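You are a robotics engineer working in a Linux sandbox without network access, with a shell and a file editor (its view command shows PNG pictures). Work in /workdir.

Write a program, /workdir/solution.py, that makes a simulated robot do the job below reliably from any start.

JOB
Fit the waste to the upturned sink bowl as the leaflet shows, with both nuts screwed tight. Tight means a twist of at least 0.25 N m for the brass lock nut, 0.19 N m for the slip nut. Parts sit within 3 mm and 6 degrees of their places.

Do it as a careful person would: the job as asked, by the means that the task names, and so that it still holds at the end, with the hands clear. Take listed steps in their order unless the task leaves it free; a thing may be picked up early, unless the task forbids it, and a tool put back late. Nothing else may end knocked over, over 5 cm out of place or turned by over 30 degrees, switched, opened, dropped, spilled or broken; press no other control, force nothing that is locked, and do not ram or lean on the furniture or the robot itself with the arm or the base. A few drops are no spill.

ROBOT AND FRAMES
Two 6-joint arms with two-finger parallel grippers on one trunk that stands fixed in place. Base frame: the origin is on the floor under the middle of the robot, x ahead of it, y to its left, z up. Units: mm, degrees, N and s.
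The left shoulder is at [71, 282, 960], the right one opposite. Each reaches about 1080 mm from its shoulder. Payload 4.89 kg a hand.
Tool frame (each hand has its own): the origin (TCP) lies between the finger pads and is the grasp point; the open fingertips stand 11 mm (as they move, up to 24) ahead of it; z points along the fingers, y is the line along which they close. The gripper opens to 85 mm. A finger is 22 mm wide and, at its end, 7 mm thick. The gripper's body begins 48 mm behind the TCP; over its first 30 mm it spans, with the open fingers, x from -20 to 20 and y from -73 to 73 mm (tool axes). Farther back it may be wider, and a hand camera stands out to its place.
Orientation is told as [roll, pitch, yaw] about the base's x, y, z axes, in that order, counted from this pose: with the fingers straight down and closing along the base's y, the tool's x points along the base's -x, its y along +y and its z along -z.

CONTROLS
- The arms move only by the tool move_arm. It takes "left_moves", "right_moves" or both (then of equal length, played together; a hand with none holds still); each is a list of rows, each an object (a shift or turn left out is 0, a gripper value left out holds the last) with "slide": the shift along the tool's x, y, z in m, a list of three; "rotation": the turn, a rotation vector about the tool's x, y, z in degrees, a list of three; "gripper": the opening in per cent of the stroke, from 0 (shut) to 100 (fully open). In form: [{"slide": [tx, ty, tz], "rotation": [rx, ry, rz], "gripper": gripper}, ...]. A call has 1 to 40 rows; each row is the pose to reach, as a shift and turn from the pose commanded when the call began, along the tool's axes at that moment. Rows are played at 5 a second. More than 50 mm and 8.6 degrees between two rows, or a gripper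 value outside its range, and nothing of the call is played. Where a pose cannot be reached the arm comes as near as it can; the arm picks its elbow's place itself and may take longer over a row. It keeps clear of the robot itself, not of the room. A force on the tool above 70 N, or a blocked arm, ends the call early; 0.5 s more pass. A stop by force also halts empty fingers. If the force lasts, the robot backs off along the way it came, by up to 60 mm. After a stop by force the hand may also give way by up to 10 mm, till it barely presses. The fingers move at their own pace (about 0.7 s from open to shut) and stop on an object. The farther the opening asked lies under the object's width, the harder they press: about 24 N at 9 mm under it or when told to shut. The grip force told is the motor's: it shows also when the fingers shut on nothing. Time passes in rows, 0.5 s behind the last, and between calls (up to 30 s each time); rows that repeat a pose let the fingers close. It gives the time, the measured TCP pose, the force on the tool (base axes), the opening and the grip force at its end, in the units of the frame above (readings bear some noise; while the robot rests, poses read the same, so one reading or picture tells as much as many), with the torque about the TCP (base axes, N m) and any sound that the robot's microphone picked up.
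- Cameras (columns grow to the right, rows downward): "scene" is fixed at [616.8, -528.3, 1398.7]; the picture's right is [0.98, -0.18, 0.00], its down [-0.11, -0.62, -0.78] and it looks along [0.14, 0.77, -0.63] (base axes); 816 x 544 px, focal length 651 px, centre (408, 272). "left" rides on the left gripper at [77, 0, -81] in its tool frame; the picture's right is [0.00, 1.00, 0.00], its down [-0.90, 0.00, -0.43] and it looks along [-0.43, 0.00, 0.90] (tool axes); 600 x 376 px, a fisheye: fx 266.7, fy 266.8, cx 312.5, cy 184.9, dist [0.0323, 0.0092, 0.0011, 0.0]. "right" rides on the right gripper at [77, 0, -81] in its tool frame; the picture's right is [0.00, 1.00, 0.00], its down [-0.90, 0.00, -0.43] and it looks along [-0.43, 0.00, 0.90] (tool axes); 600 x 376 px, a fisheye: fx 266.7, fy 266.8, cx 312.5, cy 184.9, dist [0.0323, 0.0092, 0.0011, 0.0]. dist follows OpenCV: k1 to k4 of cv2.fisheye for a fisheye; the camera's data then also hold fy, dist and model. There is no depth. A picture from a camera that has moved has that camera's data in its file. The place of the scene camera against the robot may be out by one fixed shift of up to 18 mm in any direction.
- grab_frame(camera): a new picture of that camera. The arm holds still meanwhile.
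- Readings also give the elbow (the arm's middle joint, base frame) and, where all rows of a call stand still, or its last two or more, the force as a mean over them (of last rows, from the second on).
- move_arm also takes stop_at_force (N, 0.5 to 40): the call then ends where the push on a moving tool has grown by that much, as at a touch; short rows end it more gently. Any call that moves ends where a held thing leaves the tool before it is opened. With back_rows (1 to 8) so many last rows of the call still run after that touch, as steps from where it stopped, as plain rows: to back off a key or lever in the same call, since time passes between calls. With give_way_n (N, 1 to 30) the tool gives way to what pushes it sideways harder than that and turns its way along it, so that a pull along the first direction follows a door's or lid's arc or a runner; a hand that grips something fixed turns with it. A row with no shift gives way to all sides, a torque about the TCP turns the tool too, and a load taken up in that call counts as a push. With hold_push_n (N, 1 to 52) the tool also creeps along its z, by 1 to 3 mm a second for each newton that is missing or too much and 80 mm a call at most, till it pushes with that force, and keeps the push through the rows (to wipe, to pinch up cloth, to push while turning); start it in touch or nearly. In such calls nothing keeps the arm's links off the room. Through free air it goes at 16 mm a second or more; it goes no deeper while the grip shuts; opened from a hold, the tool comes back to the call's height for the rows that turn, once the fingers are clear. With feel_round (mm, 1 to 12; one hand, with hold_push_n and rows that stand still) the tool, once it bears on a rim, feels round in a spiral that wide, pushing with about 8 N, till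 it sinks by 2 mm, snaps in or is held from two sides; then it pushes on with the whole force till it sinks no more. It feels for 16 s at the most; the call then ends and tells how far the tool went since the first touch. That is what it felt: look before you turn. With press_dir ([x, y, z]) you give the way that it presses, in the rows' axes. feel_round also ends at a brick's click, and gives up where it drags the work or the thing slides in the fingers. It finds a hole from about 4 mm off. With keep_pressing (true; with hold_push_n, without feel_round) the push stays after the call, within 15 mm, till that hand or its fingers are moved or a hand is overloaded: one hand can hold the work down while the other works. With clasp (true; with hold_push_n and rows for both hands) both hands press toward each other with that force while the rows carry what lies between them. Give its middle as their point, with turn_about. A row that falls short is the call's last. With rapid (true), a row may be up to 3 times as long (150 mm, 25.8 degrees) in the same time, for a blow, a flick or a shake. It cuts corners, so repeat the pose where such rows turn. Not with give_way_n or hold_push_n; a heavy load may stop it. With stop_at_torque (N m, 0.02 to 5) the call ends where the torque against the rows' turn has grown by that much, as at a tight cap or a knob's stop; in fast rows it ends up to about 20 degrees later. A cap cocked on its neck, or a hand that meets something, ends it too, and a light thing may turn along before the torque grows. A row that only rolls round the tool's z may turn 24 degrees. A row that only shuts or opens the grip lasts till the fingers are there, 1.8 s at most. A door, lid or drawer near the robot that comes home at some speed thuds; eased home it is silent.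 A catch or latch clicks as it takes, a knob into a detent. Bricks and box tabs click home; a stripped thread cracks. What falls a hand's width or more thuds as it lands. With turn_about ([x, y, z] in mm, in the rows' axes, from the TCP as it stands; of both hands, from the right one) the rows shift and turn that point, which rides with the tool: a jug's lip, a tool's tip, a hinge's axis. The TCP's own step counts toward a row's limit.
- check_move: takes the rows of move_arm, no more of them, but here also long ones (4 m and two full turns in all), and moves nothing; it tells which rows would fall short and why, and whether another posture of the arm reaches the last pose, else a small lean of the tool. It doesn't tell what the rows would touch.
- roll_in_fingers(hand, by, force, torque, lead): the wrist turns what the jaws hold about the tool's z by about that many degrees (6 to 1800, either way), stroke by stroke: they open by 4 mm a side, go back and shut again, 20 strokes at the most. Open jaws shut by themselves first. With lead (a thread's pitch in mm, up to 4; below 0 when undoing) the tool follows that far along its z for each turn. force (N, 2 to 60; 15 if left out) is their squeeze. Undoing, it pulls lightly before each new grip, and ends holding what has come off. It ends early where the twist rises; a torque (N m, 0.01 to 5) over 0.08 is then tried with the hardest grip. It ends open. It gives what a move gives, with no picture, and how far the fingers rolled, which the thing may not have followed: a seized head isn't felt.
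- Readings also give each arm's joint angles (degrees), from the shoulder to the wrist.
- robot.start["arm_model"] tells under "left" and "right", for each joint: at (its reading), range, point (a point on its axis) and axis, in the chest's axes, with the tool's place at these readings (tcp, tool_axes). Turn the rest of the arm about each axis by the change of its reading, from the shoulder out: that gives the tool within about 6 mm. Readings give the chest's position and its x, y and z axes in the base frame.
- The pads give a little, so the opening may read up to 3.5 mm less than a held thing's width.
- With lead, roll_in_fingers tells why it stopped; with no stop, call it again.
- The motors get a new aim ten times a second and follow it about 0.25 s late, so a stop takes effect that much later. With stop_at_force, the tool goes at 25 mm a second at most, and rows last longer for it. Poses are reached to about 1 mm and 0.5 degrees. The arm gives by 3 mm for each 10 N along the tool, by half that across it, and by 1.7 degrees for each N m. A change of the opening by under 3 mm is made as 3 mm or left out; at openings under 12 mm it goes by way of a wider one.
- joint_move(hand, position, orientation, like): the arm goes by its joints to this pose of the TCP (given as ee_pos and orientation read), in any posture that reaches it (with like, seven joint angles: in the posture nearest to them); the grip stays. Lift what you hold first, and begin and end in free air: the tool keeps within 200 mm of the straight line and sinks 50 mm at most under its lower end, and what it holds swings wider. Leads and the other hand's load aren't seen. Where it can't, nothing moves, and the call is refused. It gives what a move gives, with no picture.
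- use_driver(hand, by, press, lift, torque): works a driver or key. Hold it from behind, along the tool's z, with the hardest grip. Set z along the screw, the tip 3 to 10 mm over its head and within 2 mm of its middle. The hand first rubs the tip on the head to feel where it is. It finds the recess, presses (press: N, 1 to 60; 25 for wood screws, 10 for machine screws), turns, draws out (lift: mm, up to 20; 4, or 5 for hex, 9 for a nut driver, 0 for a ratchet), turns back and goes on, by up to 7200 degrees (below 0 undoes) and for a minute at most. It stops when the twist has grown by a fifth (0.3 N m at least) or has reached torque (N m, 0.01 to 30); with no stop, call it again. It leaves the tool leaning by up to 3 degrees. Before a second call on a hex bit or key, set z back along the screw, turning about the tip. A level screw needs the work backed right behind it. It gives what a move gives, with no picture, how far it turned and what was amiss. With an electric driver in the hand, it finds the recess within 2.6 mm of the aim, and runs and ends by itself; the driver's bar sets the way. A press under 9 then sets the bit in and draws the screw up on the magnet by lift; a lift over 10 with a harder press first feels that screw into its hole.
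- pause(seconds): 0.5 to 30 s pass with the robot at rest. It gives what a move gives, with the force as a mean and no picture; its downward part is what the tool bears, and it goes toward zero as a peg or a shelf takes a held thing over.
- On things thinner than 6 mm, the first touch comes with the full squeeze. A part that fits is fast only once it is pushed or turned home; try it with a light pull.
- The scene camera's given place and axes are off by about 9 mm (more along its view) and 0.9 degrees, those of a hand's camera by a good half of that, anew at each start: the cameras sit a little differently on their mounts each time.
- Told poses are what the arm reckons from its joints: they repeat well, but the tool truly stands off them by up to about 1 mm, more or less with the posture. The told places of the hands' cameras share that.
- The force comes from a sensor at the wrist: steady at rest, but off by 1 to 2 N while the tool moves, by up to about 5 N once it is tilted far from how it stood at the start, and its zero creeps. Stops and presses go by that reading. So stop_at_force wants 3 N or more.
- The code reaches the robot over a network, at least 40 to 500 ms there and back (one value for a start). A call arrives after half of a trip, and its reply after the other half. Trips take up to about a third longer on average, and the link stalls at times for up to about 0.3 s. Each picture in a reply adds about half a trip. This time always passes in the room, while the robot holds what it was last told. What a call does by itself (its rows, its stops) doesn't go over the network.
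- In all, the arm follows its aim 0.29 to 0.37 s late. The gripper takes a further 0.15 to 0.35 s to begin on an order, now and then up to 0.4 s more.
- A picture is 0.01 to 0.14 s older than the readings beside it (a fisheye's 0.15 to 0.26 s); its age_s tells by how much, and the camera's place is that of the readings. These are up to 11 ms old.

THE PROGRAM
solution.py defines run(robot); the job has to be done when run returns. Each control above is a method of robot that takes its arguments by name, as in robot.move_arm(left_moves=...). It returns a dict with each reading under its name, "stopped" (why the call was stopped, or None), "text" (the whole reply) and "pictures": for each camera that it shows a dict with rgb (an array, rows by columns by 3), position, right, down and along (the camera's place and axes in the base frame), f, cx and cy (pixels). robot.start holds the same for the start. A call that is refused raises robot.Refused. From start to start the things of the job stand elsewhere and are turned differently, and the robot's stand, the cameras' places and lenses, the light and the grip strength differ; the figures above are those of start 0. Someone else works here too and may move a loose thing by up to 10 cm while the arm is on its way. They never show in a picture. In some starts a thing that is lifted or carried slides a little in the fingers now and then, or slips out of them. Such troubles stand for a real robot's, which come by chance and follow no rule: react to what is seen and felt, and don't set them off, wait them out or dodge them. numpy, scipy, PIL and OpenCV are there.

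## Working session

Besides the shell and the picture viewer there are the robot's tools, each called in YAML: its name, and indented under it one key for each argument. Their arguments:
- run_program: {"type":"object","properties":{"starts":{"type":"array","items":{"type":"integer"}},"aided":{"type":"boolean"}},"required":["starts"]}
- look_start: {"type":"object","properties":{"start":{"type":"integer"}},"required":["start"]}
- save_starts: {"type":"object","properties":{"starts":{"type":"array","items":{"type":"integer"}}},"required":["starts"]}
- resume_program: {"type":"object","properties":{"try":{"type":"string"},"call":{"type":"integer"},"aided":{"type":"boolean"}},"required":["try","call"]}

Start 0 reads:
clock: 0.0
left_ee_pos: [606.8, 328.4, 1049.6]
left_orientation: [-0.1, 0.1, -0.1]
left_wrist_force: [0.0, 0.0, 0.0]
left_ft_torque: [0.0, 0.0, 0.0]
left_width: 85.1
left_gripper_force: 0.1
left_joint angles: [-4.5, 7.7, 0.0, 95.5, 103.0, 90.0, -4.6]
left_elbow: [117.0, 417.0, 1380.9]
right_ee_pos: [538.0, -157.5, 1045.0]
right_orientation: [0.1, 0.0, 0.0]
right_wrist_force: [0.0, 0.0, 0.0]
right_ft_torque: [0.0, 0.0, 0.0]
right_width: 85.1
right_gripper_force: 0.0
right_joint angles: [14.5, 6.5, 0.0, 97.5, 104.1, 89.9, 14.6]
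right_elbow: [105.0, -400.9, 1382.1]
chest position: [-0.2, 0.0, 960.0]
chest axes: [[1.0, -0.0001, 0.0], [0.0001, 1.0, 0.0], [0.0, 0.0, 1.0]]
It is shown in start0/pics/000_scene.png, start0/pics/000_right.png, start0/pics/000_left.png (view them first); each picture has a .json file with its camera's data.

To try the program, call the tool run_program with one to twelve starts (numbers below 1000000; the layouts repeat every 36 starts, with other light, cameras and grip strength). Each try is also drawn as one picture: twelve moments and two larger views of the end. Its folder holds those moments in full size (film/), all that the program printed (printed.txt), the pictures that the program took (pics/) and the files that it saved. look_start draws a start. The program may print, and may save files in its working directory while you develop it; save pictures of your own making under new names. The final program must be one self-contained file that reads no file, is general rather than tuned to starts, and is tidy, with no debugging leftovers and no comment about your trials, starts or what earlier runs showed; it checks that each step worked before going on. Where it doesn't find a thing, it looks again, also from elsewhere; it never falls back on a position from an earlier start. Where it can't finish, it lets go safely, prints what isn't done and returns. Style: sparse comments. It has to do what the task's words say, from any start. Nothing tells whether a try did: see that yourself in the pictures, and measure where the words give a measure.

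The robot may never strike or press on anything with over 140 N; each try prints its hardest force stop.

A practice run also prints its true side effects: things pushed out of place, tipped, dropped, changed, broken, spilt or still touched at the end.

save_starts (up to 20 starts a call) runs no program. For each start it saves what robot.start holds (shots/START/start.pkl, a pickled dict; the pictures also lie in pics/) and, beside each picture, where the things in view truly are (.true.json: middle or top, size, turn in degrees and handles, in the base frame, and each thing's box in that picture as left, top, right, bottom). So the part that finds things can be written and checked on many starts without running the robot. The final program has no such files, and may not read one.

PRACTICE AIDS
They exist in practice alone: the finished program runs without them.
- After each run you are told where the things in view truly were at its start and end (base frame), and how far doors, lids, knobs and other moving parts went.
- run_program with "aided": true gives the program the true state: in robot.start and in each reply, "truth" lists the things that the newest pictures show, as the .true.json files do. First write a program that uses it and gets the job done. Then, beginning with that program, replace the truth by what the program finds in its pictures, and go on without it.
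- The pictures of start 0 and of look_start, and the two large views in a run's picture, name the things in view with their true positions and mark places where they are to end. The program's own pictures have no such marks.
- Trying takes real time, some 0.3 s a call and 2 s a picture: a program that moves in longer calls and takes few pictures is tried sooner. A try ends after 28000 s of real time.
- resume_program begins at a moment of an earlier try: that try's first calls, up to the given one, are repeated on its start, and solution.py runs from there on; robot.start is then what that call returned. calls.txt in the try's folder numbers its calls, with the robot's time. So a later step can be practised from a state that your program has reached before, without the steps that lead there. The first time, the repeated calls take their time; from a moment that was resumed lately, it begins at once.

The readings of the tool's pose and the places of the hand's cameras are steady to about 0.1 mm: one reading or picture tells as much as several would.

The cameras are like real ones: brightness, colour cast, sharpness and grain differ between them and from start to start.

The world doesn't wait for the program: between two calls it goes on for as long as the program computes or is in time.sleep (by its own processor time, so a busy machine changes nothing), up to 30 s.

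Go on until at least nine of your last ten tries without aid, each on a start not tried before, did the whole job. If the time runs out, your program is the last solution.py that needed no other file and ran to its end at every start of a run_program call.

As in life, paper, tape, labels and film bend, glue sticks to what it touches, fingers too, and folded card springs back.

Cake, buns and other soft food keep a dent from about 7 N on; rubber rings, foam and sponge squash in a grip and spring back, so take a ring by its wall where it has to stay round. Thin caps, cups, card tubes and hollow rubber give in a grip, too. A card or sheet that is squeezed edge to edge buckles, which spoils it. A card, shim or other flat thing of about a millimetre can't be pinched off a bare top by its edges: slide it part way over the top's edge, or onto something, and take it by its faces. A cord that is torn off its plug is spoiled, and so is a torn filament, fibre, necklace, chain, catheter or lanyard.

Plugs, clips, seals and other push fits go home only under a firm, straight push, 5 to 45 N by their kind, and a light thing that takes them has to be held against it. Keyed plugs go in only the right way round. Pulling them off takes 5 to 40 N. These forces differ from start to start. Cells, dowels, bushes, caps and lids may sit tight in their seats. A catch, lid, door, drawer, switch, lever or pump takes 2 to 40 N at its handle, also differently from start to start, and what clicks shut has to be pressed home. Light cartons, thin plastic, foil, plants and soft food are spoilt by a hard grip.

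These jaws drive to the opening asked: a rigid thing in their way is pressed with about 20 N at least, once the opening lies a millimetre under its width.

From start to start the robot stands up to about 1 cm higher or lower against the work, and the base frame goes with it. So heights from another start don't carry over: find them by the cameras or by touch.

```bash
cd /workdir; ls -laR . | head -50; cat start0/pics/*.json; nproc; free -g
```

```text
.:
total 16
drwxr-xr-x  4 agent agent 4096 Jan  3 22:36 .
drwxr-xr-x 22 root  root  4096 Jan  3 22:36 ..
drwxr-xr-x  2 agent agent 4096 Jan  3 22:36 pics
drwxr-xr-x  3 agent agent 4096 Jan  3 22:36 start0

./pics:
total 8
drwxr-xr-x 2 agent agent 4096 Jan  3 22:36 .
drwxr-xr-x 4 agent agent 4096 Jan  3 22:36 ..

./start0:
total 12
drwxr-xr-x 3 agent agent 4096 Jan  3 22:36 .
drwxr-xr-x 4 agent agent 4096 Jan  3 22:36 ..
drwxr-xr-x 2 agent agent 4096 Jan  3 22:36 pics

./start0/pics:
total 1264
drwxr-xr-x 2 agent agent   4096 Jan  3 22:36 .
drwxr-xr-x 3 agent agent   4096 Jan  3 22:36 ..
-rw-r--r-- 1 agent agent    267 Jan  1  1970 000_left.json
-rw-r--r-- 1 agent agent 308870 Jan  1  1970 000_left.png
-rw-r--r-- 1 agent agent    265 Jan  1  1970 000_right.json
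-rw-r--r-- 1 agent agent 303317 Jan  1  1970 000_right.png
-rw-r--r-- 1 agent agent    196 Jan  1  1970 000_scene.json
-rw-r--r-- 1 agent agent 651760 Jan  1  1970 000_scene.png
{"position": [528.9, 328.3, 1132.8], "right": [0.0012, 1.0, -0.0013], "down": [0.9037, -0.0005, 0.4282], "along": [0.4282, -0.0016, -0.9037], "f": 266.7, "cx": 312.5, "cy": 184.9, "fy": 266.8, "dist": [0.0323, 0.0092, 0.0011, 0.0], "model": "fisheye", "age_s": 0.218}{"position": [461.6, -156.8, 1128.5], "right": [0.0007, 1.0, 0.0011], "down": [0.9027, -0.001, 0.4303], "along": [0.4303, 0.0006, -0.9027], "f": 266.7, "cx": 312.5, "cy": 184.9, "fy": 266.8, "dist": [0.0323, 0.0092, 0.0011, 0.0], "model": "fisheye", "age_s": 0.212}{"position": [616.8, -528.3, 1398.7], "right": [0.9841, -0.1774, 0.0], "down": [-0.1109, -0.6153, -0.7805], "along": [0.1384, 0.7681, -0.6252], "f": 651.1, "cx": 408.0, "cy": 272.0, "age_s": 0.04}2
               total        used        free      shared  buff/cache   available
Mem:               3           0           3           0           0           3
Swap:              0           0           0
```

View /workdir/start0/pics/000_scene.png

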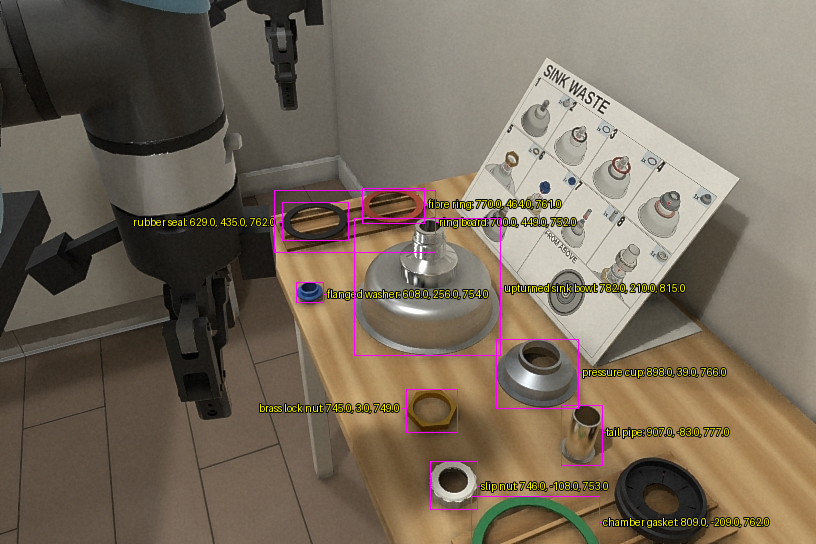

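View /workdir/start0/pics/000_right.png

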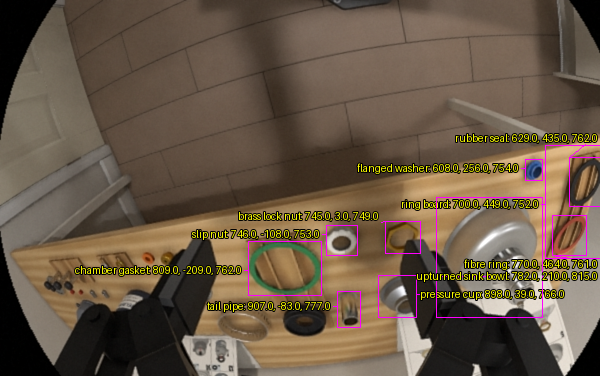

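View /workdir/start0/pics/000_left.png

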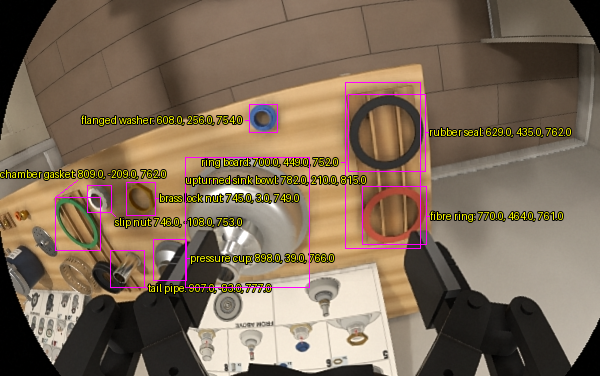

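save_starts:
  starts: [0,1,2,3,4,5,6,7,8,9,10,11,12,13,14,15,16,17]

```text
shots/0: start.pkl, pics/000_scene.true.json, pics/000_right.true.json, pics/000_left.true.json
shots/1: start.pkl, pics/000_scene.true.json, pics/000_right.true.json, pics/000_left.true.json
shots/2: start.pkl, pics/000_scene.true.json, pics/000_right.true.json, pics/000_left.true.json
shots/3: start.pkl, pics/000_scene.true.json, pics/000_right.true.json, pics/000_left.true.json
shots/4: start.pkl, pics/000_scene.true.json, pics/000_right.true.json, pics/000_left.true.json
shots/5: start.pkl, pics/000_scene.true.json, pics/000_right.true.json, pics/000_left.true.json
shots/6: start.pkl, pics/000_scene.true.json, pics/000_right.true.json, pics/000_left.true.json
shots/7: start.pkl, pics/000_scene.true.json, pics/000_right.true.json, pics/000_left.true.json
shots/8: start.pkl, pics/000_scene.true.json, pics/000_right.true.json, pics/000_left.true.json
shots/9: start.pkl, pics/000_scene.true.json, pics/000_right.true.json, pics/000_left.true.json
shots/10: start.pkl, pics/000_scene.true.json, pics/000_right.true.json, pics/000_left.true.json
shots/11: start.pkl, pics/000_scene.true.json, pics/000_right.true.json, pics/000_left.true.json
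shots/12: start.pkl, pics/000_scene.true.json, pics/000_right.true.json, pics/000_left.true.json
shots/13: start.pkl, pics/000_scene.true.json, pics/000_right.true.json, pics/000_left.true.json
shots/14: start.pkl, pics/000_scene.true.json, pics/000_right.true.json, pics/000_left.true.json
shots/15: start.pkl, pics/000_scene.true.json, pics/000_right.true.json, pics/000_left.true.json
shots/16: start.pkl, pics/000_scene.true.json, pics/000_right.true.json, pics/000_left.true.json
shots/17: start.pkl, pics/000_scene.true.json, pics/000_right.true.json, pics/000_left.true.json
```

```bash
cd /workdir; ls -R shots | head -40; cat shots/0/pics/*.true.json; python3 -c "import cv2, scipy, numpy, sys; print(cv2.__version__, scipy.__version__, numpy.__version__, sys.version)"; pip list 2>/dev/null
```

```text
shots:
0
1
10
11
12
13
14
15
16
17
2
3
4
5
6
7
8
9

shots/0:
pics
start.pkl

shots/0/pics:
000_left.json
000_left.png
000_left.true.json
000_right.json
000_right.png
000_right.true.json
000_scene.json
000_scene.png
000_scene.true.json

shots/1:
pics
start.pkl

shots/1/pics:
{"time_s": 0.0, "things": [{"name": "rubber seal", "centre": [629.0, 435.0, 762.0], "size": [110.0, 110.0, 4.0], "yaw": -78.0, "tilt": 0, "foot_top_z": [760.0, 764.0], "box": [348, 94, 425, 171]}, {"name": "fibre ring", "centre": [770.0, 464.0, 761.0], "size": [110.0, 110.0, 2.0], "yaw": -78.0, "tilt": 0, "foot_top_z": [760.0, 762.0], "box": [362, 186, 426, 244]}, {"name": "pressure cup", "centre": [898.0, 39.0, 766.0], "size": [106.0, 106.0, 43.0], "yaw": -79.0, "tilt": 0, "foot_top_z": [744.0, 787.0], "box": [153, 239, 186, 280]}, {"name": "flanged washer", "centre": [608.0, 256.0, 754.0], "size": [39.0, 39.0, 18.0], "yaw": -42.0, "tilt": 0, "foot_top_z": [744.0, 763.0], "box": [249, 104, 277, 132]},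 {"name": "tail pipe", "centre": [907.0, -83.0, 777.0], "size": [39.0, 39.0, 65.0], "yaw": 157.0, "tilt": 0, "foot_top_z": [744.0, 809.0], "box": [110, 250, 144, 287]}, {"name": "brass lock nut", "centre": [745.0, 3.0, 749.0], "size": [56.0, 65.0, 10.0], "yaw": -153.0, "tilt": 0, "foot_top_z": [744.0, 754.0], "box": [126, 182, 155, 215]}, {"name": "slip nut", "centre": [746.0, -108.0, 753.0], "size": [52.0, 52.0, 17.0], "yaw": -163.0, "tilt": 0, "foot_top_z": [744.0, 761.0], "box": [87, 185, 111, 212]}, {"name": "ring board", "centre": [700.0, 449.0, 752.0], "size": [100.0, 270.0, 16.0], "yaw": -78.0, "tilt": 0, "foot_top_z": [744.0, 760.0], "box": [345, 82, 420, 248]}, {"name": "upturned sink bowl", "centre": [782.0, 210.0, 815.0], "size": [220.0, 220.0, 142.0], "yaw": -77.0, "tilt": 0, "foot_top_z": [744.0, 886.0], "box": [185, 157, 309, 287]}, {"name": "chamber gasket", "centre": [809.0, -209.0, 762.0], "size": [132.0, 132.0, 4.0], "yaw": -77.0, "tilt": 0, "foot_top_z": [760.0, 764.0], "box": [55, 197, 100, 250]}]}{"time_s": 0.0, "things": [{"name": "rubber seal", "centre": [629.0, 435.0, 762.0], "size": [110.0, 110.0, 4.0], "yaw": -78.0, "tilt": 0, "foot_top_z": [760.0, 764.0], "box": [569, 157, 602, 206]}, {"name": "fibre ring", "centre": [770.0, 464.0, 761.0], "size": [110.0, 110.0, 2.0], "yaw": -78.0, "tilt": 0, "foot_top_z": [760.0, 762.0], "box": [552, 215, 586, 255]}, {"name": "pressure cup", "centre": [898.0, 39.0, 766.0], "size": [106.0, 106.0, 43.0], "yaw": -79.0, "tilt": 0, "foot_top_z": [744.0, 787.0], "box": [378, 275, 416, 317]}, {"name": "flanged washer", "centre": [608.0, 256.0, 754.0], "size": [39.0, 39.0, 18.0], "yaw": -42.0, "tilt": 0, "foot_top_z": [744.0, 763.0], "box": [525, 159, 542, 180]}, {"name": "tail pipe", "centre": [907.0, -83.0, 777.0],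 "size": [39.0, 39.0, 65.0], "yaw": 157.0, "tilt": 0, "foot_top_z": [744.0, 809.0], "box": [337, 291, 360, 327]}, {"name": "brass lock nut", "centre": [745.0, 3.0, 749.0], "size": [56.0, 65.0, 10.0], "yaw": -153.0, "tilt": 0, "foot_top_z": [744.0, 754.0], "box": [385, 221, 420, 253]}, {"name": "slip nut", "centre": [746.0, -108.0, 753.0], "size": [52.0, 52.0, 17.0], "yaw": -163.0, "tilt": 0, "foot_top_z": [744.0, 761.0], "box": [326, 225, 357, 255]}, {"name": "ring board", "centre": [700.0, 449.0, 752.0], "size": [100.0, 270.0, 16.0], "yaw": -78.0, "tilt": 0, "foot_top_z": [744.0, 760.0], "box": [545, 145, 601, 258]}, {"name": "upturned sink bowl", "centre": [782.0, 210.0, 815.0], "size": [220.0, 220.0, 142.0], "yaw": -77.0, "tilt": 0, "foot_top_z": [744.0, 886.0], "box": [436, 197, 542, 317]}, {"name": "chamber gasket", "centre": [809.0, -209.0, 762.0], "size": [132.0, 132.0, 4.0], "yaw": -77.0, "tilt": 0, "foot_top_z": [760.0, 764.0], "box": [248, 241, 321, 295]}]}{"time_s": 0.0, "things": [{"name": "rubber seal", "centre": [629.0, 435.0, 762.0], "size": [110.0, 110.0, 4.0], "yaw": -78.0, "tilt": 0, "foot_top_z": [760.0, 764.0], "box": [282, 202, 348, 240]}, {"name": "fibre ring", "centre": [770.0, 464.0, 761.0], "size": [110.0, 110.0, 2.0], "yaw": -78.0, "tilt": 0, "foot_top_z": [760.0, 762.0], "box": [362, 188, 424, 223]}, {"name": "pressure cup", "centre": [898.0, 39.0, 766.0], "size": [106.0, 106.0, 43.0], "yaw": -79.0, "tilt": 0, "foot_top_z": [744.0, 787.0], "box": [496, 339, 578, 408]}, {"name": "flanged washer", "centre": [608.0, 256.0, 754.0], "size": [39.0, 39.0, 18.0], "yaw": -42.0, "tilt": 0, "foot_top_z": [744.0, 763.0], "box": [296, 282, 323, 302]}, {"name": "tail pipe", "centre": [907.0, -83.0, 777.0], "size": [39.0, 39.0, 65.0], "yaw": 157.0, "tilt": 0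, "foot_top_z": [744.0, 809.0], "box": [561, 405, 602, 465]}, {"name": "brass lock nut", "centre": [745.0, 3.0, 749.0], "size": [56.0, 65.0, 10.0], "yaw": -153.0, "tilt": 0, "foot_top_z": [744.0, 754.0], "box": [406, 389, 457, 432]}, {"name": "slip nut", "centre": [746.0, -108.0, 753.0], "size": [52.0, 52.0, 17.0], "yaw": -163.0, "tilt": 0, "foot_top_z": [744.0, 761.0], "box": [430, 461, 477, 509]}, {"name": "ring board", "centre": [700.0, 449.0, 752.0], "size": [100.0, 270.0, 16.0], "yaw": -78.0, "tilt": 0, "foot_top_z": [744.0, 760.0], "box": [274, 190, 435, 252]}, {"name": "upturned sink bowl", "centre": [782.0, 210.0, 815.0], "size": [220.0, 220.0, 142.0], "yaw": -77.0, "tilt": 0, "foot_top_z": [744.0, 886.0], "box": [354, 218, 500, 355]}, {"name": "chamber gasket", "centre": [809.0, -209.0, 762.0], "size": [132.0, 132.0, 4.0], "yaw": -77.0, "tilt": 0, "foot_top_z": [760.0, 764.0], "box": [471, 496, 599, 544]}]}4.12.0 1.16.1 2.3.5 3.13.15 (main, Aug  5 2026, 12:25:43) [GCC 15.3.0]
```

save_starts:
  starts: [18,19,20,21,22,23,24,25,26,27,28,29,30,31,32,33,34,35]

```text
shots/18: start.pkl, pics/000_scene.true.json, pics/000_right.true.json, pics/000_left.true.json
shots/19: start.pkl, pics/000_scene.true.json, pics/000_right.true.json, pics/000_left.true.json
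shots/20: start.pkl, pics/000_scene.true.json, pics/000_right.true.json, pics/000_left.true.json
shots/21: start.pkl, pics/000_scene.true.json, pics/000_right.true.json, pics/000_left.true.json
shots/22: start.pkl, pics/000_scene.true.json, pics/000_right.true.json, pics/000_left.true.json
shots/23: start.pkl, pics/000_scene.true.json, pics/000_right.true.json, pics/000_left.true.json
shots/24: start.pkl, pics/000_scene.true.json, pics/000_right.true.json, pics/000_left.true.json
shots/25: start.pkl, pics/000_scene.true.json, pics/000_right.true.json, pics/000_left.true.json
shots/26: start.pkl, pics/000_scene.true.json, pics/000_right.true.json, pics/000_left.true.json
shots/27: start.pkl, pics/000_scene.true.json, pics/000_right.true.json, pics/000_left.true.json
shots/28: start.pkl, pics/000_scene.true.json, pics/000_right.true.json, pics/000_left.true.json
shots/29: start.pkl, pics/000_scene.true.json, pics/000_right.true.json, pics/000_left.true.json
shots/30: start.pkl, pics/000_scene.true.json, pics/000_right.true.json, pics/000_left.true.json
shots/31: start.pkl, pics/000_scene.true.json, pics/000_right.true.json, pics/000_left.true.json
shots/32: start.pkl, pics/000_scene.true.json, pics/000_right.true.json, pics/000_left.true.json
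shots/33: start.pkl, pics/000_scene.true.json, pics/000_right.true.json, pics/000_left.true.json
shots/34: start.pkl, pics/000_scene.true.json, pics/000_right.true.json, pics/000_left.true.json
shots/35: start.pkl, pics/000_scene.true.json, pics/000_right.true.json, pics/000_left.true.json
```

```bash
cd /workdir; cat > /tmp/a.py <<'E'
import pickle, json, glob, numpy as np
s=pickle.load(open('shots/0/start.pkl','rb'))
for k,v in s.items():
    if k=='pictures':
        for c,p in v.items(): print(c,{a:(b if a!='rgb' else b.shape) for a,b in p.items()})
    else: print(k, repr(v))
for i in range(18):
    T={}
    for f in glob.glob(f'shots/{i}/pics/*.true.json'):
        for t in json.load(open(f))['things']: T[t['name']]=t
    s=pickle.load(open(f'shots/{i}/start.pkl','rb'))
    print('==',i, s['left_ee_pos'], s['right_ee_pos'], s['pictures']['scene']['position'])
    for n,t in sorted(T.items()): print('   ',n,t['centre'],t['size'],t['yaw'],t['tilt'],t['foot_top_z'], {k:v for k,v in t.items() if k not in ('name','centre','size','yaw','tilt','foot_top_z','box')})
E
python3 /tmp/a.py
```

```text
stopped None
text 'clock: 0.0\nleft_ee_pos: [606.8, 328.4, 1049.6]\nleft_orientation: [-0.1, 0.1, -0.1]\nleft_wrist_force: [0.0, 0.0, 0.0]\nleft_ft_torque: [0.0, 0.0, 0.0]\nleft_width: 85.1\nleft_gripper_force: 0.1\nleft_joint angles: [-4.5, 7.7, 0.0, 95.5, 103.0, 90.0, -4.6]\nleft_elbow: [117.0, 417.0, 1380.9]\nright_ee_pos: [538.0, -157.5, 1045.0]\nright_orientation: [0.1, 0.0, 0.0]\nright_wrist_force: [0.0, 0.0, 0.0]\nright_ft_torque: [0.0, 0.0, 0.0]\nright_width: 85.1\nright_gripper_force: 0.0\nright_joint angles: [14.5, 6.5, 0.0, 97.5, 104.1, 89.9, 14.6]\nright_elbow: [105.0, -400.9, 1382.1]\nchest position: [-0.2, 0.0, 960.0]\nchest axes: [[1.0, -0.0001, 0.0], [0.0001, 1.0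, 0.0], [0.0, 0.0, 1.0]]'
clock 0.0
left_ee_pos [606.8, 328.4, 1049.6]
left_orientation [-0.1, 0.1, -0.1]
left_wrist_force [0.0, 0.0, 0.0]
left_ft_torque [0.0, 0.0, 0.0]
left_width 85.1
left_gripper_force 0.1
left_joint angles [-4.5, 7.7, 0.0, 95.5, 103.0, 90.0, -4.6]
left_elbow [117.0, 417.0, 1380.9]
right_ee_pos [538.0, -157.5, 1045.0]
right_orientation [0.1, 0.0, 0.0]
right_wrist_force [0.0, 0.0, 0.0]
right_ft_torque [0.0, 0.0, 0.0]
right_width 85.1
right_gripper_force 0.0
right_joint angles [14.5, 6.5, 0.0, 97.5, 104.1, 89.9, 14.6]
right_elbow [105.0, -400.9, 1382.1]
chest position [-0.2, 0.0, 960.0]
chest axes [[1.0, -0.0001, 0.0], [0.0001, 1.0, 0.0], [0.0, 0.0, 1.0]]
scene {'position': array([ 616.8, -528.3, 1398.7]), 'right': array([ 0.9841, -0.1774,  0.    ]), 'down': array([-0.1109, -0.6153, -0.7805]), 'along': array([ 0.1384,  0.7681, -0.6252]), 'f': 651.1, 'cx': 408.0, 'cy': 272.0, 'age_s': 0.04, 'rgb': (544, 816, 3)}
right {'position': array([ 461.6, -156.8, 1128.5]), 'right': array([7.0e-04, 1.0e+00, 1.1e-03]), 'down': array([ 0.9027, -0.001 ,  0.4303]), 'along': array([ 4.303e-01,  6.000e-04, -9.027e-01]), 'f': 266.7, 'cx': 312.5, 'cy': 184.9, 'fy': 266.8, 'dist': array([0.0323, 0.0092, 0.0011, 0.    ]), 'model': 'fisheye', 'age_s': 0.212, 'rgb': (376, 600, 3)}
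left {'position': array([ 528.9,  328.3, 1132.8]), 'right': array([ 0.0012,  1.    , -0.0013]), 'down': array([ 9.037e-01, -5.000e-04,  4.282e-01]), 'along': array([ 0.4282, -0.0016, -0.9037]), 'f': 266.7, 'cx': 312.5, 'cy': 184.9, 'fy': 266.8, 'dist': array([0.0323, 0.0092, 0.0011, 0.    ]), 'model': 'fisheye', 'age_s': 0.218, 'rgb': (376, 600, 3)}
arm_model {'left': {'at': [-4.5, 7.68, 0.0, 95.5, 103.04, 89.96, -4.56], 'range': [[-170.0, 170.0], [-95.0, 112.0], [0.0, 0.0], [2.0, 164.0], [-66.0, 273.0], [-170.0, 170.0], [-175.0, 175.0]], 'point': [[60.0, 420.0, 0.0], [70.8, 282.4, 0.0], [70.8, 282.4, 0.0], [117.2, 417.5, 421.2], [497.7, 447.4, 331.8], [507.6, 320.8, 331.8], [607.1, 328.5, 231.6]], 'axis': [[0.0, 0.0, -1.0], [-0.0784, 0.9969, 0.0], [0.0, 0.0, 0.0], [-0.0784, 0.9969, 0.0], [0.0784, -0.9969, 0.0], [0.9969, 0.0784, -0.0023], [0.0023, 0.0009, 1.0]], 'slides': [False, False, False, False, False, False, False], 'tcp': [606.8, 328.4, 89.6], 'tool_axes': [[-1.0, 0.0012, 0.0023], [0.0012, 1.0, -0.001], [-0.0023, -0.0009, -1.0]]}, 'right': {'at': [14.53, 6.55, 0.0, 97.53, 104.11, 89.93, 14.56], 'range': [[-170.0, 170.0], [-95.0, 112.0], [0.0, 0.0], [2.0, 164.0], [-66.0, 273.0], [-170.0, 170.0], [-175.0, 175.0]], 'point': [[60.0, -420.0, 0.0], [25.4, -286.4, 0.0], [25.4, -286.4, 0.0], [105.2, -401.1, 422.2], [473.2, -305.7, 326.9], [441.4, -182.8, 326.9], [538.2, -157.6, 226.9]], 'axis': [[0.0, 0.0, 1.0], [-0.2508, 0.968, 0.0], [0.0, 0.0, 0.0], [-0.2508, 0.968, 0.0], [0.2508, -0.968, 0.0], [-0.968, -0.2508, -0.0005], [0.0001, 0.0014, -1.0]], 'slides': [False, False, False, False, False, False, False], 'tcp': [538.2, -157.4, 84.9], 'tool_axes': [[-1.0, 0.0006, -0.0001], [0.0006, 1.0, 0.0014], [0.0001, 0.0014, -1.0]]}}
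== 0 [606.8, 328.4, 1049.6] [538.0, -157.5, 1045.0] [ 616.8 -528.3 1398.7]
    brass lock nut [745.0, 3.0, 749.0] [56.0, 65.0, 10.0] -153.0 0 [744.0, 754.0] {}
    chamber gasket [809.0, -209.0, 762.0] [132.0, 132.0, 4.0] -77.0 0 [760.0, 764.0] {}
    fibre ring [770.0, 464.0, 761.0] [110.0, 110.0, 2.0] -78.0 0 [760.0, 762.0] {}
    flanged washer [608.0, 256.0, 754.0] [39.0, 39.0, 18.0] -42.0 0 [744.0, 763.0] {}
    pressure cup [898.0, 39.0, 766.0] [106.0, 106.0, 43.0] -79.0 0 [744.0, 787.0] {}
    ring board [700.0, 449.0, 752.0] [100.0, 270.0, 16.0] -78.0 0 [744.0, 760.0] {}
    rubber seal [629.0, 435.0, 762.0] [110.0, 110.0, 4.0] -78.0 0 [760.0, 764.0] {}
    slip nut [746.0, -108.0, 753.0] [52.0, 52.0, 17.0] -163.0 0 [744.0, 761.0] {}
    tail pipe [907.0, -83.0, 777.0] [39.0, 39.0, 65.0] 157.0 0 [744.0, 809.0] {}
    upturned sink bowl [782.0, 210.0, 815.0] [220.0, 220.0, 142.0] -77.0 0 [744.0, 886.0] {}
== 1 [531.9, 177.1, 1106.5] [606.7, -274.5, 1099.0] [  52.8 -183.2 1546.3]
    brass lock nut [761.0, -156.0, 736.0] [56.0, 65.0, 10.0] -19.0 0 [731.0, 741.0] {}
    fibre ring [502.0, 212.0, 748.0] [110.0, 110.0, 2.0] -42.0 0 [747.0, 749.0] {}
    flanged washer [854.0, -163.0, 740.0] [39.0, 39.0, 18.0] 87.0 0 [731.0, 749.0] {}
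    pressure cup [867.0, -11.0, 752.0] [106.0, 106.0, 43.0] -36.0 0 [731.0, 774.0] {}
    ring board [454.0, 158.0, 739.0] [100.0, 270.0, 16.0] -42.0 0 [731.0, 747.0] {}
    rubber seal [406.0, 104.0, 749.0] [110.0, 110.0, 4.0] -42.0 0 [747.0, 751.0] {}
    sink waste leaflet [767.0, 284.0, 863.0] [420.0, 193.0, 265.0] -31.0 0 [731.0, 996.0] {}
    slip nut [569.0, -77.0, 739.0] [52.0, 52.0, 17.0] 0.0 0 [731.0, 748.0] {}
    tail pipe [813.0, -95.0, 763.0] [39.0, 39.0, 65.0] 35.0 0 [731.0, 796.0] {}
    upturned sink bowl [647.0, 69.0, 802.0] [220.0, 220.0, 142.0] -31.0 0 [731.0, 873.0] {}
== 2 [595.7, 235.8, 1109.3] [559.0, -231.9, 1103.6] [  -3.8 -139.2 1453.7]
    brass lock nut [724.0, -177.0, 739.0] [56.0, 65.0, 10.0] 89.0 0 [734.0, 744.0] {}
    fibre ring [510.0, 209.0, 751.0] [110.0, 110.0, 2.0] -40.0 0 [750.0, 752.0] {}
    flanged washer [641.0, -138.0, 743.0] [39.0, 39.0, 18.0] 125.0 0 [734.0, 752.0] {}
    pressure cup [854.0, -15.0, 755.0] [106.0, 106.0, 43.0] -25.0 0 [734.0, 777.0] {}
    ring board [464.0, 154.0, 742.0] [100.0, 270.0, 16.0] -40.0 0 [734.0, 750.0] {}
    rubber seal [418.0, 99.0, 752.0] [110.0, 110.0, 4.0] -40.0 0 [750.0, 754.0] {}
    sink waste leaflet [791.0, 258.0, 867.0] [420.0, 193.0, 265.0] -37.0 0 [734.0, 999.0] {}
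    slip nut [839.0, -147.0, 742.0] [52.0, 52.0, 17.0] -49.0 0 [734.0, 751.0] {}
    tail pipe [781.0, -98.0, 766.0] [39.0, 39.0, 65.0] 139.0 0 [734.0, 799.0] {}
    upturned sink bowl [640.0, 60.0, 805.0] [220.0, 220.0, 142.0] -37.0 0 [734.0, 876.0] {}
== 3 [557.4, 62.7, 1036.5] [608.9, -512.0, 1108.4] [ 582.9  502.7 1498.8]
    brass lock nut [753.0, -212.0, 753.0] [56.0, 65.0, 10.0] -98.0 0 [748.0, 758.0] {}
    chamber gasket [782.0, -462.0, 766.0] [132.0, 132.0, 4.0] -96.0 0 [764.0, 768.0] {}
    fibre ring [951.0, 134.0, 765.0] [110.0, 110.0, 2.0] -94.0 0 [764.0, 766.0] {}
    flanged washer [835.0, -237.0, 757.0] [39.0, 39.0, 18.0] -55.0 0 [748.0, 766.0] {}
    gasket board [857.0, -469.0, 756.0] [110.0, 290.0, 16.0] -96.0 0 [748.0, 764.0] {}
    knurled hub nut [700.0, -690.0, 759.0] [25.0, 25.0, 22.0] -96.0 0 [748.0, 770.0] {}
    pressure cup [931.0, -310.0, 769.0] [106.0, 106.0, 43.0] -102.0 0 [748.0, 791.0] {}
    ring board [879.0, 140.0, 756.0] [100.0, 270.0, 16.0] -94.0 0 [748.0, 764.0] {}
    rubber seal [807.0, 145.0, 766.0] [110.0, 110.0, 4.0] -94.0 0 [764.0, 768.0] {}
    slip nut [727.0, -333.0, 756.0] [52.0, 52.0, 17.0] -88.0 0 [748.0, 765.0] {}
    steel turntable [797.0, -700.0, 758.0] [102.0, 102.0, 19.0] -96.0 0 [748.0, 767.0] {}
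    tail pipe [814.0, -336.0, 780.0] [39.0, 39.0, 65.0] -107.0 0 [748.0, 813.0] {}
    upturned sink bowl [887.0, -55.0, 819.0] [220.0, 220.0, 142.0] -96.0 0 [748.0, 890.0] {}
== 4 [555.7, 74.2, 1078.1] [522.0, -451.6, 1029.1] [ 522.9 -752.5 1518.6]
    brass lock nut [721.0, -324.0, 751.0] [56.0, 65.0, 10.0] -99.0 0 [746.0, 756.0] {}
    chamber gasket [755.0, -554.0, 764.0] [132.0, 132.0, 4.0] -98.0 0 [762.0, 766.0] {}
    fibre ring [952.0, 33.0, 763.0] [110.0, 110.0, 2.0] -95.0 0 [762.0, 764.0] {}
    flanged washer [935.0, -325.0, 756.0] [39.0, 39.0, 18.0] 103.0 0 [746.0, 765.0] {}
    gasket board [829.0, -565.0, 754.0] [110.0, 290.0, 16.0] -98.0 0 [746.0, 762.0] {}
    knurled hub nut [663.0, -779.0, 757.0] [25.0, 25.0, 22.0] -98.0 0 [746.0, 768.0] {}
    pressure cup [863.0, -423.0, 768.0] [106.0, 106.0, 43.0] -89.0 0 [746.0, 789.0] {}
    rubber seal [809.0, 45.0, 764.0] [110.0, 110.0, 4.0] -95.0 0 [762.0, 766.0] {}
    slip nut [740.0, -429.0, 755.0] [52.0, 52.0, 17.0] -80.0 0 [746.0, 763.0] {}
    tail pipe [702.0, -239.0, 779.0] [39.0, 39.0, 65.0] -70.0 0 [746.0, 811.0] {}
== 5 [531.6, 178.0, 1052.9] [549.7, -397.9, 1098.2] [ 619.   641.5 1403.3]
    brass lock nut [648.0, -237.0, 752.0] [56.0, 65.0, 10.0] 97.0 0 [747.0, 757.0] {}
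    chamber gasket [698.0, -412.0, 765.0] [132.0, 132.0, 4.0] -97.0 0 [763.0, 767.0] {}
    fibre ring [895.0, 181.0, 764.0] [110.0, 110.0, 2.0] -104.0 0 [763.0, 765.0] {}
    flanged washer [616.0, -107.0, 757.0] [39.0, 39.0, 18.0] -46.0 0 [747.0, 766.0] {}
    gasket board [772.0, -421.0, 755.0] [110.0, 290.0, 16.0] -97.0 0 [747.0, 763.0] {}
    knurled hub nut [610.0, -638.0, 758.0] [25.0, 25.0, 22.0] -97.0 0 [747.0, 769.0] {}
    pressure cup [861.0, -231.0, 769.0] [106.0, 106.0, 43.0] -97.0 0 [747.0, 790.0] {}
    ring board [825.0, 198.0, 755.0] [100.0, 270.0, 16.0] -104.0 0 [747.0, 763.0] {}
    rubber seal [755.0, 215.0, 765.0] [110.0, 110.0, 4.0] -104.0 0 [763.0, 767.0] {}
    slip nut [752.0, -229.0, 756.0] [52.0, 52.0, 17.0] -8.0 0 [747.0, 764.0] {}
    splash guard [852.0, -431.0, 774.0] [92.0, 92.0, 22.0] -97.0 0 [763.0, 785.0] {}
    tail pipe [828.0, -325.0, 780.0] [39.0, 39.0, 65.0] -16.0 0 [747.0, 812.0] {}
    upturned sink bowl [813.0, -8.0, 818.0] [220.0, 220.0, 142.0] -97.0 0 [747.0, 889.0] {}
== 6 [541.0, 146.3, 1028.7] [664.1, -426.0, 1033.8] [ 473.2  -68.1 1782.2]
    brass lock nut [678.0, -195.0, 743.0] [56.0, 65.0, 10.0] -17.0 0 [738.0, 748.0] {}
    chamber gasket [759.0, -425.0, 756.0] [132.0, 132.0, 4.0] -85.0 0 [754.0, 758.0] {}
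    fibre ring [835.0, 239.0, 755.0] [110.0, 110.0, 2.0] -88.0 0 [754.0, 756.0] {}
    flanged washer [625.0, 16.0, 748.0] [39.0, 39.0, 18.0] 177.0 0 [738.0, 757.0] {}
    gasket board [833.0, -419.0, 746.0] [110.0, 290.0, 16.0] -85.0 0 [738.0, 754.0] {}
    grind ring [922.0, -557.0, 755.0] [117.0, 117.0, 34.0] -85.0 0 [738.0, 772.0] {}
    knurled hub nut [719.0, -665.0, 749.0] [25.0, 25.0, 22.0] -85.0 0 [738.0, 760.0] {}
    pressure cup [862.0, -191.0, 760.0] [106.0, 106.0, 43.0] -94.0 0 [738.0, 781.0] {}
    ring board [763.0, 237.0, 746.0] [100.0, 270.0, 16.0] -88.0 0 [738.0, 754.0] {}
    rubber seal [691.0, 235.0, 756.0] [110.0, 110.0, 4.0] -88.0 0 [754.0, 758.0] {}
    slip nut [700.0, -294.0, 747.0] [52.0, 52.0, 17.0] -105.0 0 [738.0, 755.0] {}
    splash guard [913.0, -412.0, 765.0] [92.0, 92.0, 22.0] -85.0 0 [754.0, 776.0] {}
    steel turntable [815.0, -657.0, 748.0] [102.0, 102.0, 19.0] -85.0 0 [738.0, 758.0] {}
    tail pipe [781.0, -313.0, 771.0] [39.0, 39.0, 65.0] -85.0 0 [738.0, 803.0] {}
    upturned sink bowl [789.0, -6.0, 809.0] [220.0, 220.0, 142.0] -85.0 0 [738.0, 880.0] {}
== 7 [552.5, 95.3, 1097.3] [642.7, -469.1, 1109.1] [ 663.1  563.8 1382.5]
    brass lock nut [739.0, -239.0, 750.0] [56.0, 65.0, 10.0] -84.0 0 [745.0, 755.0] {}
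    chamber gasket [799.0, -498.0, 763.0] [132.0, 132.0, 4.0] -92.0 0 [761.0, 765.0] {}
    fibre ring [929.0, 117.0, 762.0] [110.0, 110.0, 2.0] -88.0 0 [761.0, 763.0] {}
    flanged washer [730.0, -14.0, 754.0] [39.0, 39.0, 18.0] 69.0 0 [745.0, 763.0] {}
    gasket board [874.0, -501.0, 753.0] [110.0, 290.0, 16.0] -92.0 0 [745.0, 761.0] {}
    knurled hub nut [731.0, -731.0, 756.0] [25.0, 25.0, 22.0] -92.0 0 [745.0, 767.0] {}
    pressure cup [946.0, -304.0, 766.0] [106.0, 106.0, 43.0] -92.0 0 [745.0, 788.0] {}
    rubber seal [785.0, 111.0, 763.0] [110.0, 110.0, 4.0] -88.0 0 [761.0, 765.0] {}
    slip nut [815.0, -354.0, 753.0] [52.0, 52.0, 17.0] 121.0 0 [745.0, 762.0] {}
    tail pipe [825.0, -271.0, 777.0] [39.0, 39.0, 65.0] 172.0 0 [745.0, 810.0] {}
== 8 [526.2, 191.0, 1094.5] [500.9, -251.4, 1039.7] [ 266.4  936.1 1533.7]
    brass lock nut [769.0, -177.0, 743.0] [56.0, 65.0, 10.0] -83.0 0 [738.0, 748.0] {}
    chamber gasket [780.0, -404.0, 756.0] [132.0, 132.0, 4.0] -88.0 0 [754.0, 758.0] {}
    fibre ring [894.0, 238.0, 755.0] [110.0, 110.0, 2.0] -91.0 0 [754.0, 756.0] {}
    flanged washer [961.0, -306.0, 747.0] [39.0, 39.0, 18.0] -5.0 0 [738.0, 756.0] {}
    pressure cup [914.0, -196.0, 759.0] [106.0, 106.0, 43.0] -82.0 0 [738.0, 781.0] {}
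    rubber seal [750.0, 242.0, 756.0] [110.0, 110.0, 4.0] -91.0 0 [754.0, 758.0] {}
    slip nut [680.0, -177.0, 746.0] [52.0, 52.0, 17.0] 2.0 0 [738.0, 755.0] {}
    tail pipe [674.0, -49.0, 770.0] [39.0, 39.0, 65.0] -53.0 0 [738.0, 803.0] {}
== 9 [535.6, 165.6, 1098.0] [507.0, -238.4, 1106.3] [ 585.9 -433.  1585. ]
    brass lock nut [707.0, -84.0, 753.0] [56.0, 65.0, 10.0] -69.0 0 [748.0, 758.0] {}
    chamber gasket [752.0, -326.0, 766.0] [132.0, 132.0, 4.0] -85.0 0 [764.0, 768.0] {}
    fibre ring [808.0, 299.0, 765.0] [110.0, 110.0, 2.0] -95.0 0 [764.0, 766.0] {}
    flanged washer [960.0, -173.0, 757.0] [39.0, 39.0, 18.0] 68.0 0 [748.0, 767.0] {}
    pressure cup [838.0, -95.0, 770.0] [106.0, 106.0, 43.0] -83.0 0 [748.0, 791.0] {}
    ring board [736.0, 305.0, 756.0] [100.0, 270.0, 16.0] -95.0 0 [748.0, 764.0] {}
    rubber seal [664.0, 312.0, 766.0] [110.0, 110.0, 4.0] -95.0 0 [764.0, 768.0] {}
    slip nut [707.0, -186.0, 757.0] [52.0, 52.0, 17.0] -3.0 0 [748.0, 765.0] {}
    tail pipe [784.0, -197.0, 781.0] [39.0, 39.0, 65.0] -15.0 0 [748.0, 813.0] {}
    upturned sink bowl [778.0, 93.0, 819.0] [220.0, 220.0, 142.0] -85.0 0 [748.0, 890.0] {}
== 10 [474.0, 13.4, 1102.0] [430.2, -466.7, 1097.9] [ 506.4  246.5 1608.6]
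    brass lock nut [662.0, -354.0, 743.0] [56.0, 65.0, 10.0] -103.0 0 [738.0, 748.0] {}
    chamber gasket [679.0, -579.0, 756.0] [132.0, 132.0, 4.0] -101.0 0 [754.0, 758.0] {}
    fibre ring [915.0, -5.0, 755.0] [110.0, 110.0, 2.0] -99.0 0 [754.0, 756.0] {}
    flanged washer [860.0, -359.0, 748.0] [39.0, 39.0, 18.0] -39.0 0 [738.0, 757.0] {}
    pressure cup [844.0, -462.0, 760.0] [106.0, 106.0, 43.0] -104.0 0 [738.0, 781.0] {}
    rubber seal [773.0, 18.0, 756.0] [110.0, 110.0, 4.0] -99.0 0 [754.0, 758.0] {}
    slip nut [644.0, -432.0, 747.0] [52.0, 52.0, 17.0] -130.0 0 [738.0, 755.0] {}
    tail pipe [745.0, -378.0, 771.0] [39.0, 39.0, 65.0] 150.0 0 [738.0, 803.0] {}
== 11 [506.6, 240.7, 1088.7] [534.5, -168.0, 1016.3] [ 337.5  751.7 1333.2]
    brass lock nut [687.0, -96.0, 746.0] [56.0, 65.0, 10.0] 60.0 0 [741.0, 751.0] {}
    chamber gasket [756.0, -315.0, 759.0] [132.0, 132.0, 4.0] -81.0 0 [757.0, 761.0] {}
    fibre ring [762.0, 347.0, 758.0] [110.0, 110.0, 2.0] -77.0 0 [757.0, 759.0] {}
    flanged washer [971.0, -142.0, 750.0] [39.0, 39.0, 18.0] -86.0 0 [741.0, 759.0] {}
    gasket board [830.0, -303.0, 749.0] [110.0, 290.0, 16.0] -81.0 0 [741.0, 757.0] {}
    pressure cup [840.0, -105.0, 762.0] [106.0, 106.0, 43.0] -82.0 0 [741.0, 784.0] {}
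    ring board [692.0, 330.0, 749.0] [100.0, 270.0, 16.0] -77.0 0 [741.0, 757.0] {}
    rubber seal [621.0, 314.0, 759.0] [110.0, 110.0, 4.0] -77.0 0 [757.0, 761.0] {}
    slip nut [742.0, -197.0, 749.0] [52.0, 52.0, 17.0] -48.0 0 [741.0, 758.0] {}
    tail pipe [593.0, 37.0, 773.0] [39.0, 39.0, 65.0] -21.0 0 [741.0, 806.0] {}
    upturned sink bowl [753.0, 105.0, 812.0] [220.0, 220.0, 142.0] -81.0 0 [741.0, 883.0] {}
== 12 [559.3, 31.2, 1066.8] [433.1, -490.5, 1059.9] [ 651.3  321.  1587.9]
    brass lock nut [726.0, -360.0, 750.0] [56.0, 65.0, 10.0] 98.0 0 [745.0, 755.0] {}
    chamber gasket [669.0, -599.0, 763.0] [132.0, 132.0, 4.0] -101.0 0 [761.0, 765.0] {}
    fibre ring [896.0, 9.0, 762.0] [110.0, 110.0, 2.0] -98.0 0 [761.0, 763.0] {}
    flanged washer [660.0, -172.0, 754.0] [39.0, 39.0, 18.0] -148.0 0 [745.0, 764.0] {}
    pressure cup [834.0, -456.0, 767.0] [106.0, 106.0, 43.0] 2.0 0 [745.0, 788.0] {}
    ring board [825.0, 19.0, 753.0] [100.0, 270.0, 16.0] -98.0 0 [745.0, 761.0] {}
    rubber seal [754.0, 30.0, 763.0] [110.0, 110.0, 4.0] -98.0 0 [761.0, 765.0] {}
    slip nut [636.0, -443.0, 754.0] [52.0, 52.0, 17.0] 170.0 0 [745.0, 762.0] {}
    tail pipe [734.0, -461.0, 778.0] [39.0, 39.0, 65.0] -101.0 0 [745.0, 810.0] {}
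    upturned sink bowl [810.0, -203.0, 816.0] [220.0, 220.0, 142.0] -101.0 0 [745.0, 887.0] {}
== 13 [558.6, 46.3, 1097.4] [513.5, -514.3, 1103.4] [  25.9 -975.5 2137. ]
    brass lock nut [601.0, -245.0, 746.0] [56.0, 65.0, 10.0] 167.0 0 [741.0, 751.0] {}
    chamber gasket [627.0, -618.0, 759.0] [132.0, 132.0, 4.0] -102.0 0 [757.0, 761.0] {}
    fibre ring [876.0, -31.0, 758.0] [110.0, 110.0, 2.0] -110.0 0 [757.0, 759.0] {}
    flanged washer [648.0, -401.0, 751.0] [39.0, 39.0, 18.0] -91.0 0 [741.0, 760.0] {}
    gasket board [700.0, -633.0, 749.0] [110.0, 290.0, 16.0] -102.0 0 [741.0, 757.0] {}
    pressure cup [816.0, -420.0, 763.0] [106.0, 106.0, 43.0] 80.0 0 [741.0, 784.0] {}
    ring board [808.0, -7.0, 749.0] [100.0, 270.0, 16.0] -110.0 0 [741.0, 757.0] {}
    rubber seal [740.0, 18.0, 759.0] [110.0, 110.0, 4.0] -110.0 0 [757.0, 761.0] {}
    slip nut [627.0, -489.0, 750.0] [52.0, 52.0, 17.0] -109.0 0 [741.0, 758.0] {}
    splash guard [779.0, -649.0, 768.0] [92.0, 92.0, 22.0] -102.0 0 [757.0, 779.0] {}
    tail pipe [892.0, -527.0, 774.0] [39.0, 39.0, 65.0] 70.0 0 [741.0, 806.0] {}
== 14 [608.0, 420.3, 1032.1] [688.9, -216.0, 1017.4] [ 513.5  288.9 1772. ]
    brass lock nut [749.0, 41.0, 742.0] [56.0, 65.0, 10.0] -96.0 0 [737.0, 747.0] {}
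    chamber gasket [822.0, -191.0, 755.0] [132.0, 132.0, 4.0] -82.0 0 [753.0, 757.0] {}
    fibre ring [849.0, 482.0, 754.0] [110.0, 110.0, 2.0] -73.0 0 [753.0, 755.0] {}
    flanged washer [678.0, 109.0, 747.0] [39.0, 39.0, 18.0] -88.0 0 [737.0, 756.0] {}
    gasket board [896.0, -180.0, 745.0] [110.0, 290.0, 16.0] -82.0 0 [737.0, 753.0] {}
    grind ring [993.0, -312.0, 754.0] [117.0, 117.0, 34.0] -82.0 0 [737.0, 771.0] {}
    knurled hub nut [796.0, -432.0, 748.0] [25.0, 25.0, 22.0] -82.0 0 [737.0, 759.0] {}
    pressure cup [931.0, 27.0, 759.0] [106.0, 106.0, 43.0] -82.0 0 [737.0, 780.0] {}
    ring board [780.0, 461.0, 745.0] [100.0, 270.0, 16.0] -73.0 0 [737.0, 753.0] {}
    rubber seal [711.0, 440.0, 755.0] [110.0, 110.0, 4.0] -73.0 0 [753.0, 757.0] {}
    slip nut [782.0, -62.0, 746.0] [52.0, 52.0, 17.0] -112.0 0 [737.0, 754.0] {}
    splash guard [975.0, -168.0, 764.0] [92.0, 92.0, 22.0] -82.0 0 [753.0, 775.0] {}
    steel turntable [892.0, -418.0, 747.0] [102.0, 102.0, 19.0] -82.0 0 [737.0, 757.0] {}
    tail pipe [828.0, 21.0, 770.0] [39.0, 39.0, 65.0] 13.0 0 [737.0, 802.0] {}
    upturned sink bowl [826.0, 229.0, 808.0] [220.0, 220.0, 142.0] -82.0 0 [737.0, 879.0] {}
== 15 [552.1, 95.6, 1082.3] [545.0, -512.1, 1120.6] [ 681.9  364.9 1569. ]
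    brass lock nut [812.0, -326.0, 751.0] [56.0, 65.0, 10.0] -102.0 0 [746.0, 756.0] {}
    chamber gasket [727.0, -570.0, 764.0] [132.0, 132.0, 4.0] -102.0 0 [762.0, 766.0] {}
    fibre ring [968.0, 30.0, 763.0] [110.0, 110.0, 2.0] -102.0 0 [762.0, 764.0] {}
    flanged washer [815.0, -395.0, 755.0] [39.0, 39.0, 18.0] 77.0 0 [746.0, 765.0] {}
    pressure cup [908.0, -415.0, 768.0] [106.0, 106.0, 43.0] -105.0 0 [746.0, 789.0] {}
    rubber seal [827.0, 59.0, 764.0] [110.0, 110.0, 4.0] -102.0 0 [762.0, 766.0] {}
    slip nut [738.0, -450.0, 755.0] [52.0, 52.0, 17.0] -166.0 0 [746.0, 763.0] {}
    tail pipe [723.0, -307.0, 779.0] [39.0, 39.0, 65.0] 30.0 0 [746.0, 811.0] {}
== 16 [537.9, 157.0, 1043.1] [525.9, -299.5, 1116.5] [ 122.  -180.3 1612.6]
    brass lock nut [746.0, -126.0, 749.0] [56.0, 65.0, 10.0] -62.0 0 [744.0, 754.0] {}
    fibre ring [505.0, 214.0, 761.0] [110.0, 110.0, 2.0] -32.0 0 [760.0, 762.0] {}
    flanged washer [789.0, -59.0, 753.0] [39.0, 39.0, 18.0] -32.0 0 [744.0, 762.0] {}
    pressure cup [895.0, -13.0, 765.0] [106.0, 106.0, 43.0] -40.0 0 [744.0, 787.0] {}
    ring board [467.0, 152.0, 752.0] [100.0, 270.0, 16.0] -32.0 0 [744.0, 760.0] {}
    rubber seal [429.0, 91.0, 762.0] [110.0, 110.0, 4.0] -32.0 0 [760.0, 764.0] {}
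    sink waste leaflet [788.0, 260.0, 876.0] [420.0, 193.0, 265.0] -32.0 0 [744.0, 1009.0] {}
    slip nut [816.0, -200.0, 752.0] [52.0, 52.0, 17.0] -92.0 0 [744.0, 761.0] {}
    tail pipe [600.0, -97.0, 776.0] [39.0, 39.0, 65.0] 25.0 0 [744.0, 809.0] {}
    upturned sink bowl [659.0, 54.0, 815.0] [220.0, 220.0, 142.0] -32.0 0 [744.0, 886.0] {}
== 17 [545.7, 127.9, 1058.9] [541.9, -311.6, 1046.2] [ 585.5  667.2 1425.6]
    brass lock nut [707.0, -190.0, 737.0] [56.0, 65.0, 10.0] -163.0 0 [732.0, 742.0] {}
    chamber gasket [665.0, -412.0, 750.0] [132.0, 132.0, 4.0] -96.0 0 [748.0, 752.0] {}
    fibre ring [840.0, 219.0, 749.0] [110.0, 110.0, 2.0] -85.0 0 [748.0, 750.0] {}
    flanged washer [595.0, -37.0, 741.0] [39.0, 39.0, 18.0] -157.0 0 [732.0, 751.0] {}
    gasket board [740.0, -419.0, 740.0] [110.0, 290.0, 16.0] -96.0 0 [732.0, 748.0] {}
    knurled hub nut [583.0, -640.0, 743.0] [25.0, 25.0, 22.0] -96.0 0 [732.0, 754.0] {}
    pressure cup [823.0, -226.0, 754.0] [106.0, 106.0, 43.0] -98.0 0 [732.0, 775.0] {}
    ring board [768.0, 212.0, 740.0] [100.0, 270.0, 16.0] -85.0 0 [732.0, 748.0] {}
    rubber seal [696.0, 206.0, 750.0] [110.0, 110.0, 4.0] -85.0 0 [748.0, 752.0] {}
    slip nut [612.0, -280.0, 741.0] [52.0, 52.0, 17.0] 63.0 0 [732.0, 749.0] {}
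    splash guard [820.0, -427.0, 759.0] [92.0, 92.0, 22.0] -96.0 0 [748.0, 770.0] {}
    tail pipe [717.0, -290.0, 765.0] [39.0, 39.0, 65.0] -53.0 0 [732.0, 797.0] {}
    upturned sink bowl [770.0, -5.0, 803.0] [220.0, 220.0, 142.0] -96.0 0 [732.0, 874.0] {}
```

```bash
cd /workdir; mkdir -p dev v; cat > dev/mont.py <<'E'
import pickle, numpy as np, cv2
for cam,(w,h),nc,nr in (('scene',(544,363),3,4),('left',(600,376),3,4),('right',(600,376),3,4)):
  for b in range(3):
    ims=[]
    for i in range(b*12,b*12+12):
        s=pickle.load(open(f'shots/{i}/start.pkl','rb'))
        im=cv2.resize(s['pictures'][cam]['rgb'][:,:,::-1],(w,h),interpolation=cv2.INTER_AREA).copy()
        cv2.putText(im,str(i),(5,25),0,0.8,(0,255,255),2)
        ims.append(im)
    cv2.imwrite(f'v/m_{cam}_{b}.jpg',np.vstack([np.hstack(ims[r*nc:r*nc+nc]) for r in range(nr)]))
E
python3 dev/mont.py
```

```text
(no output)
```

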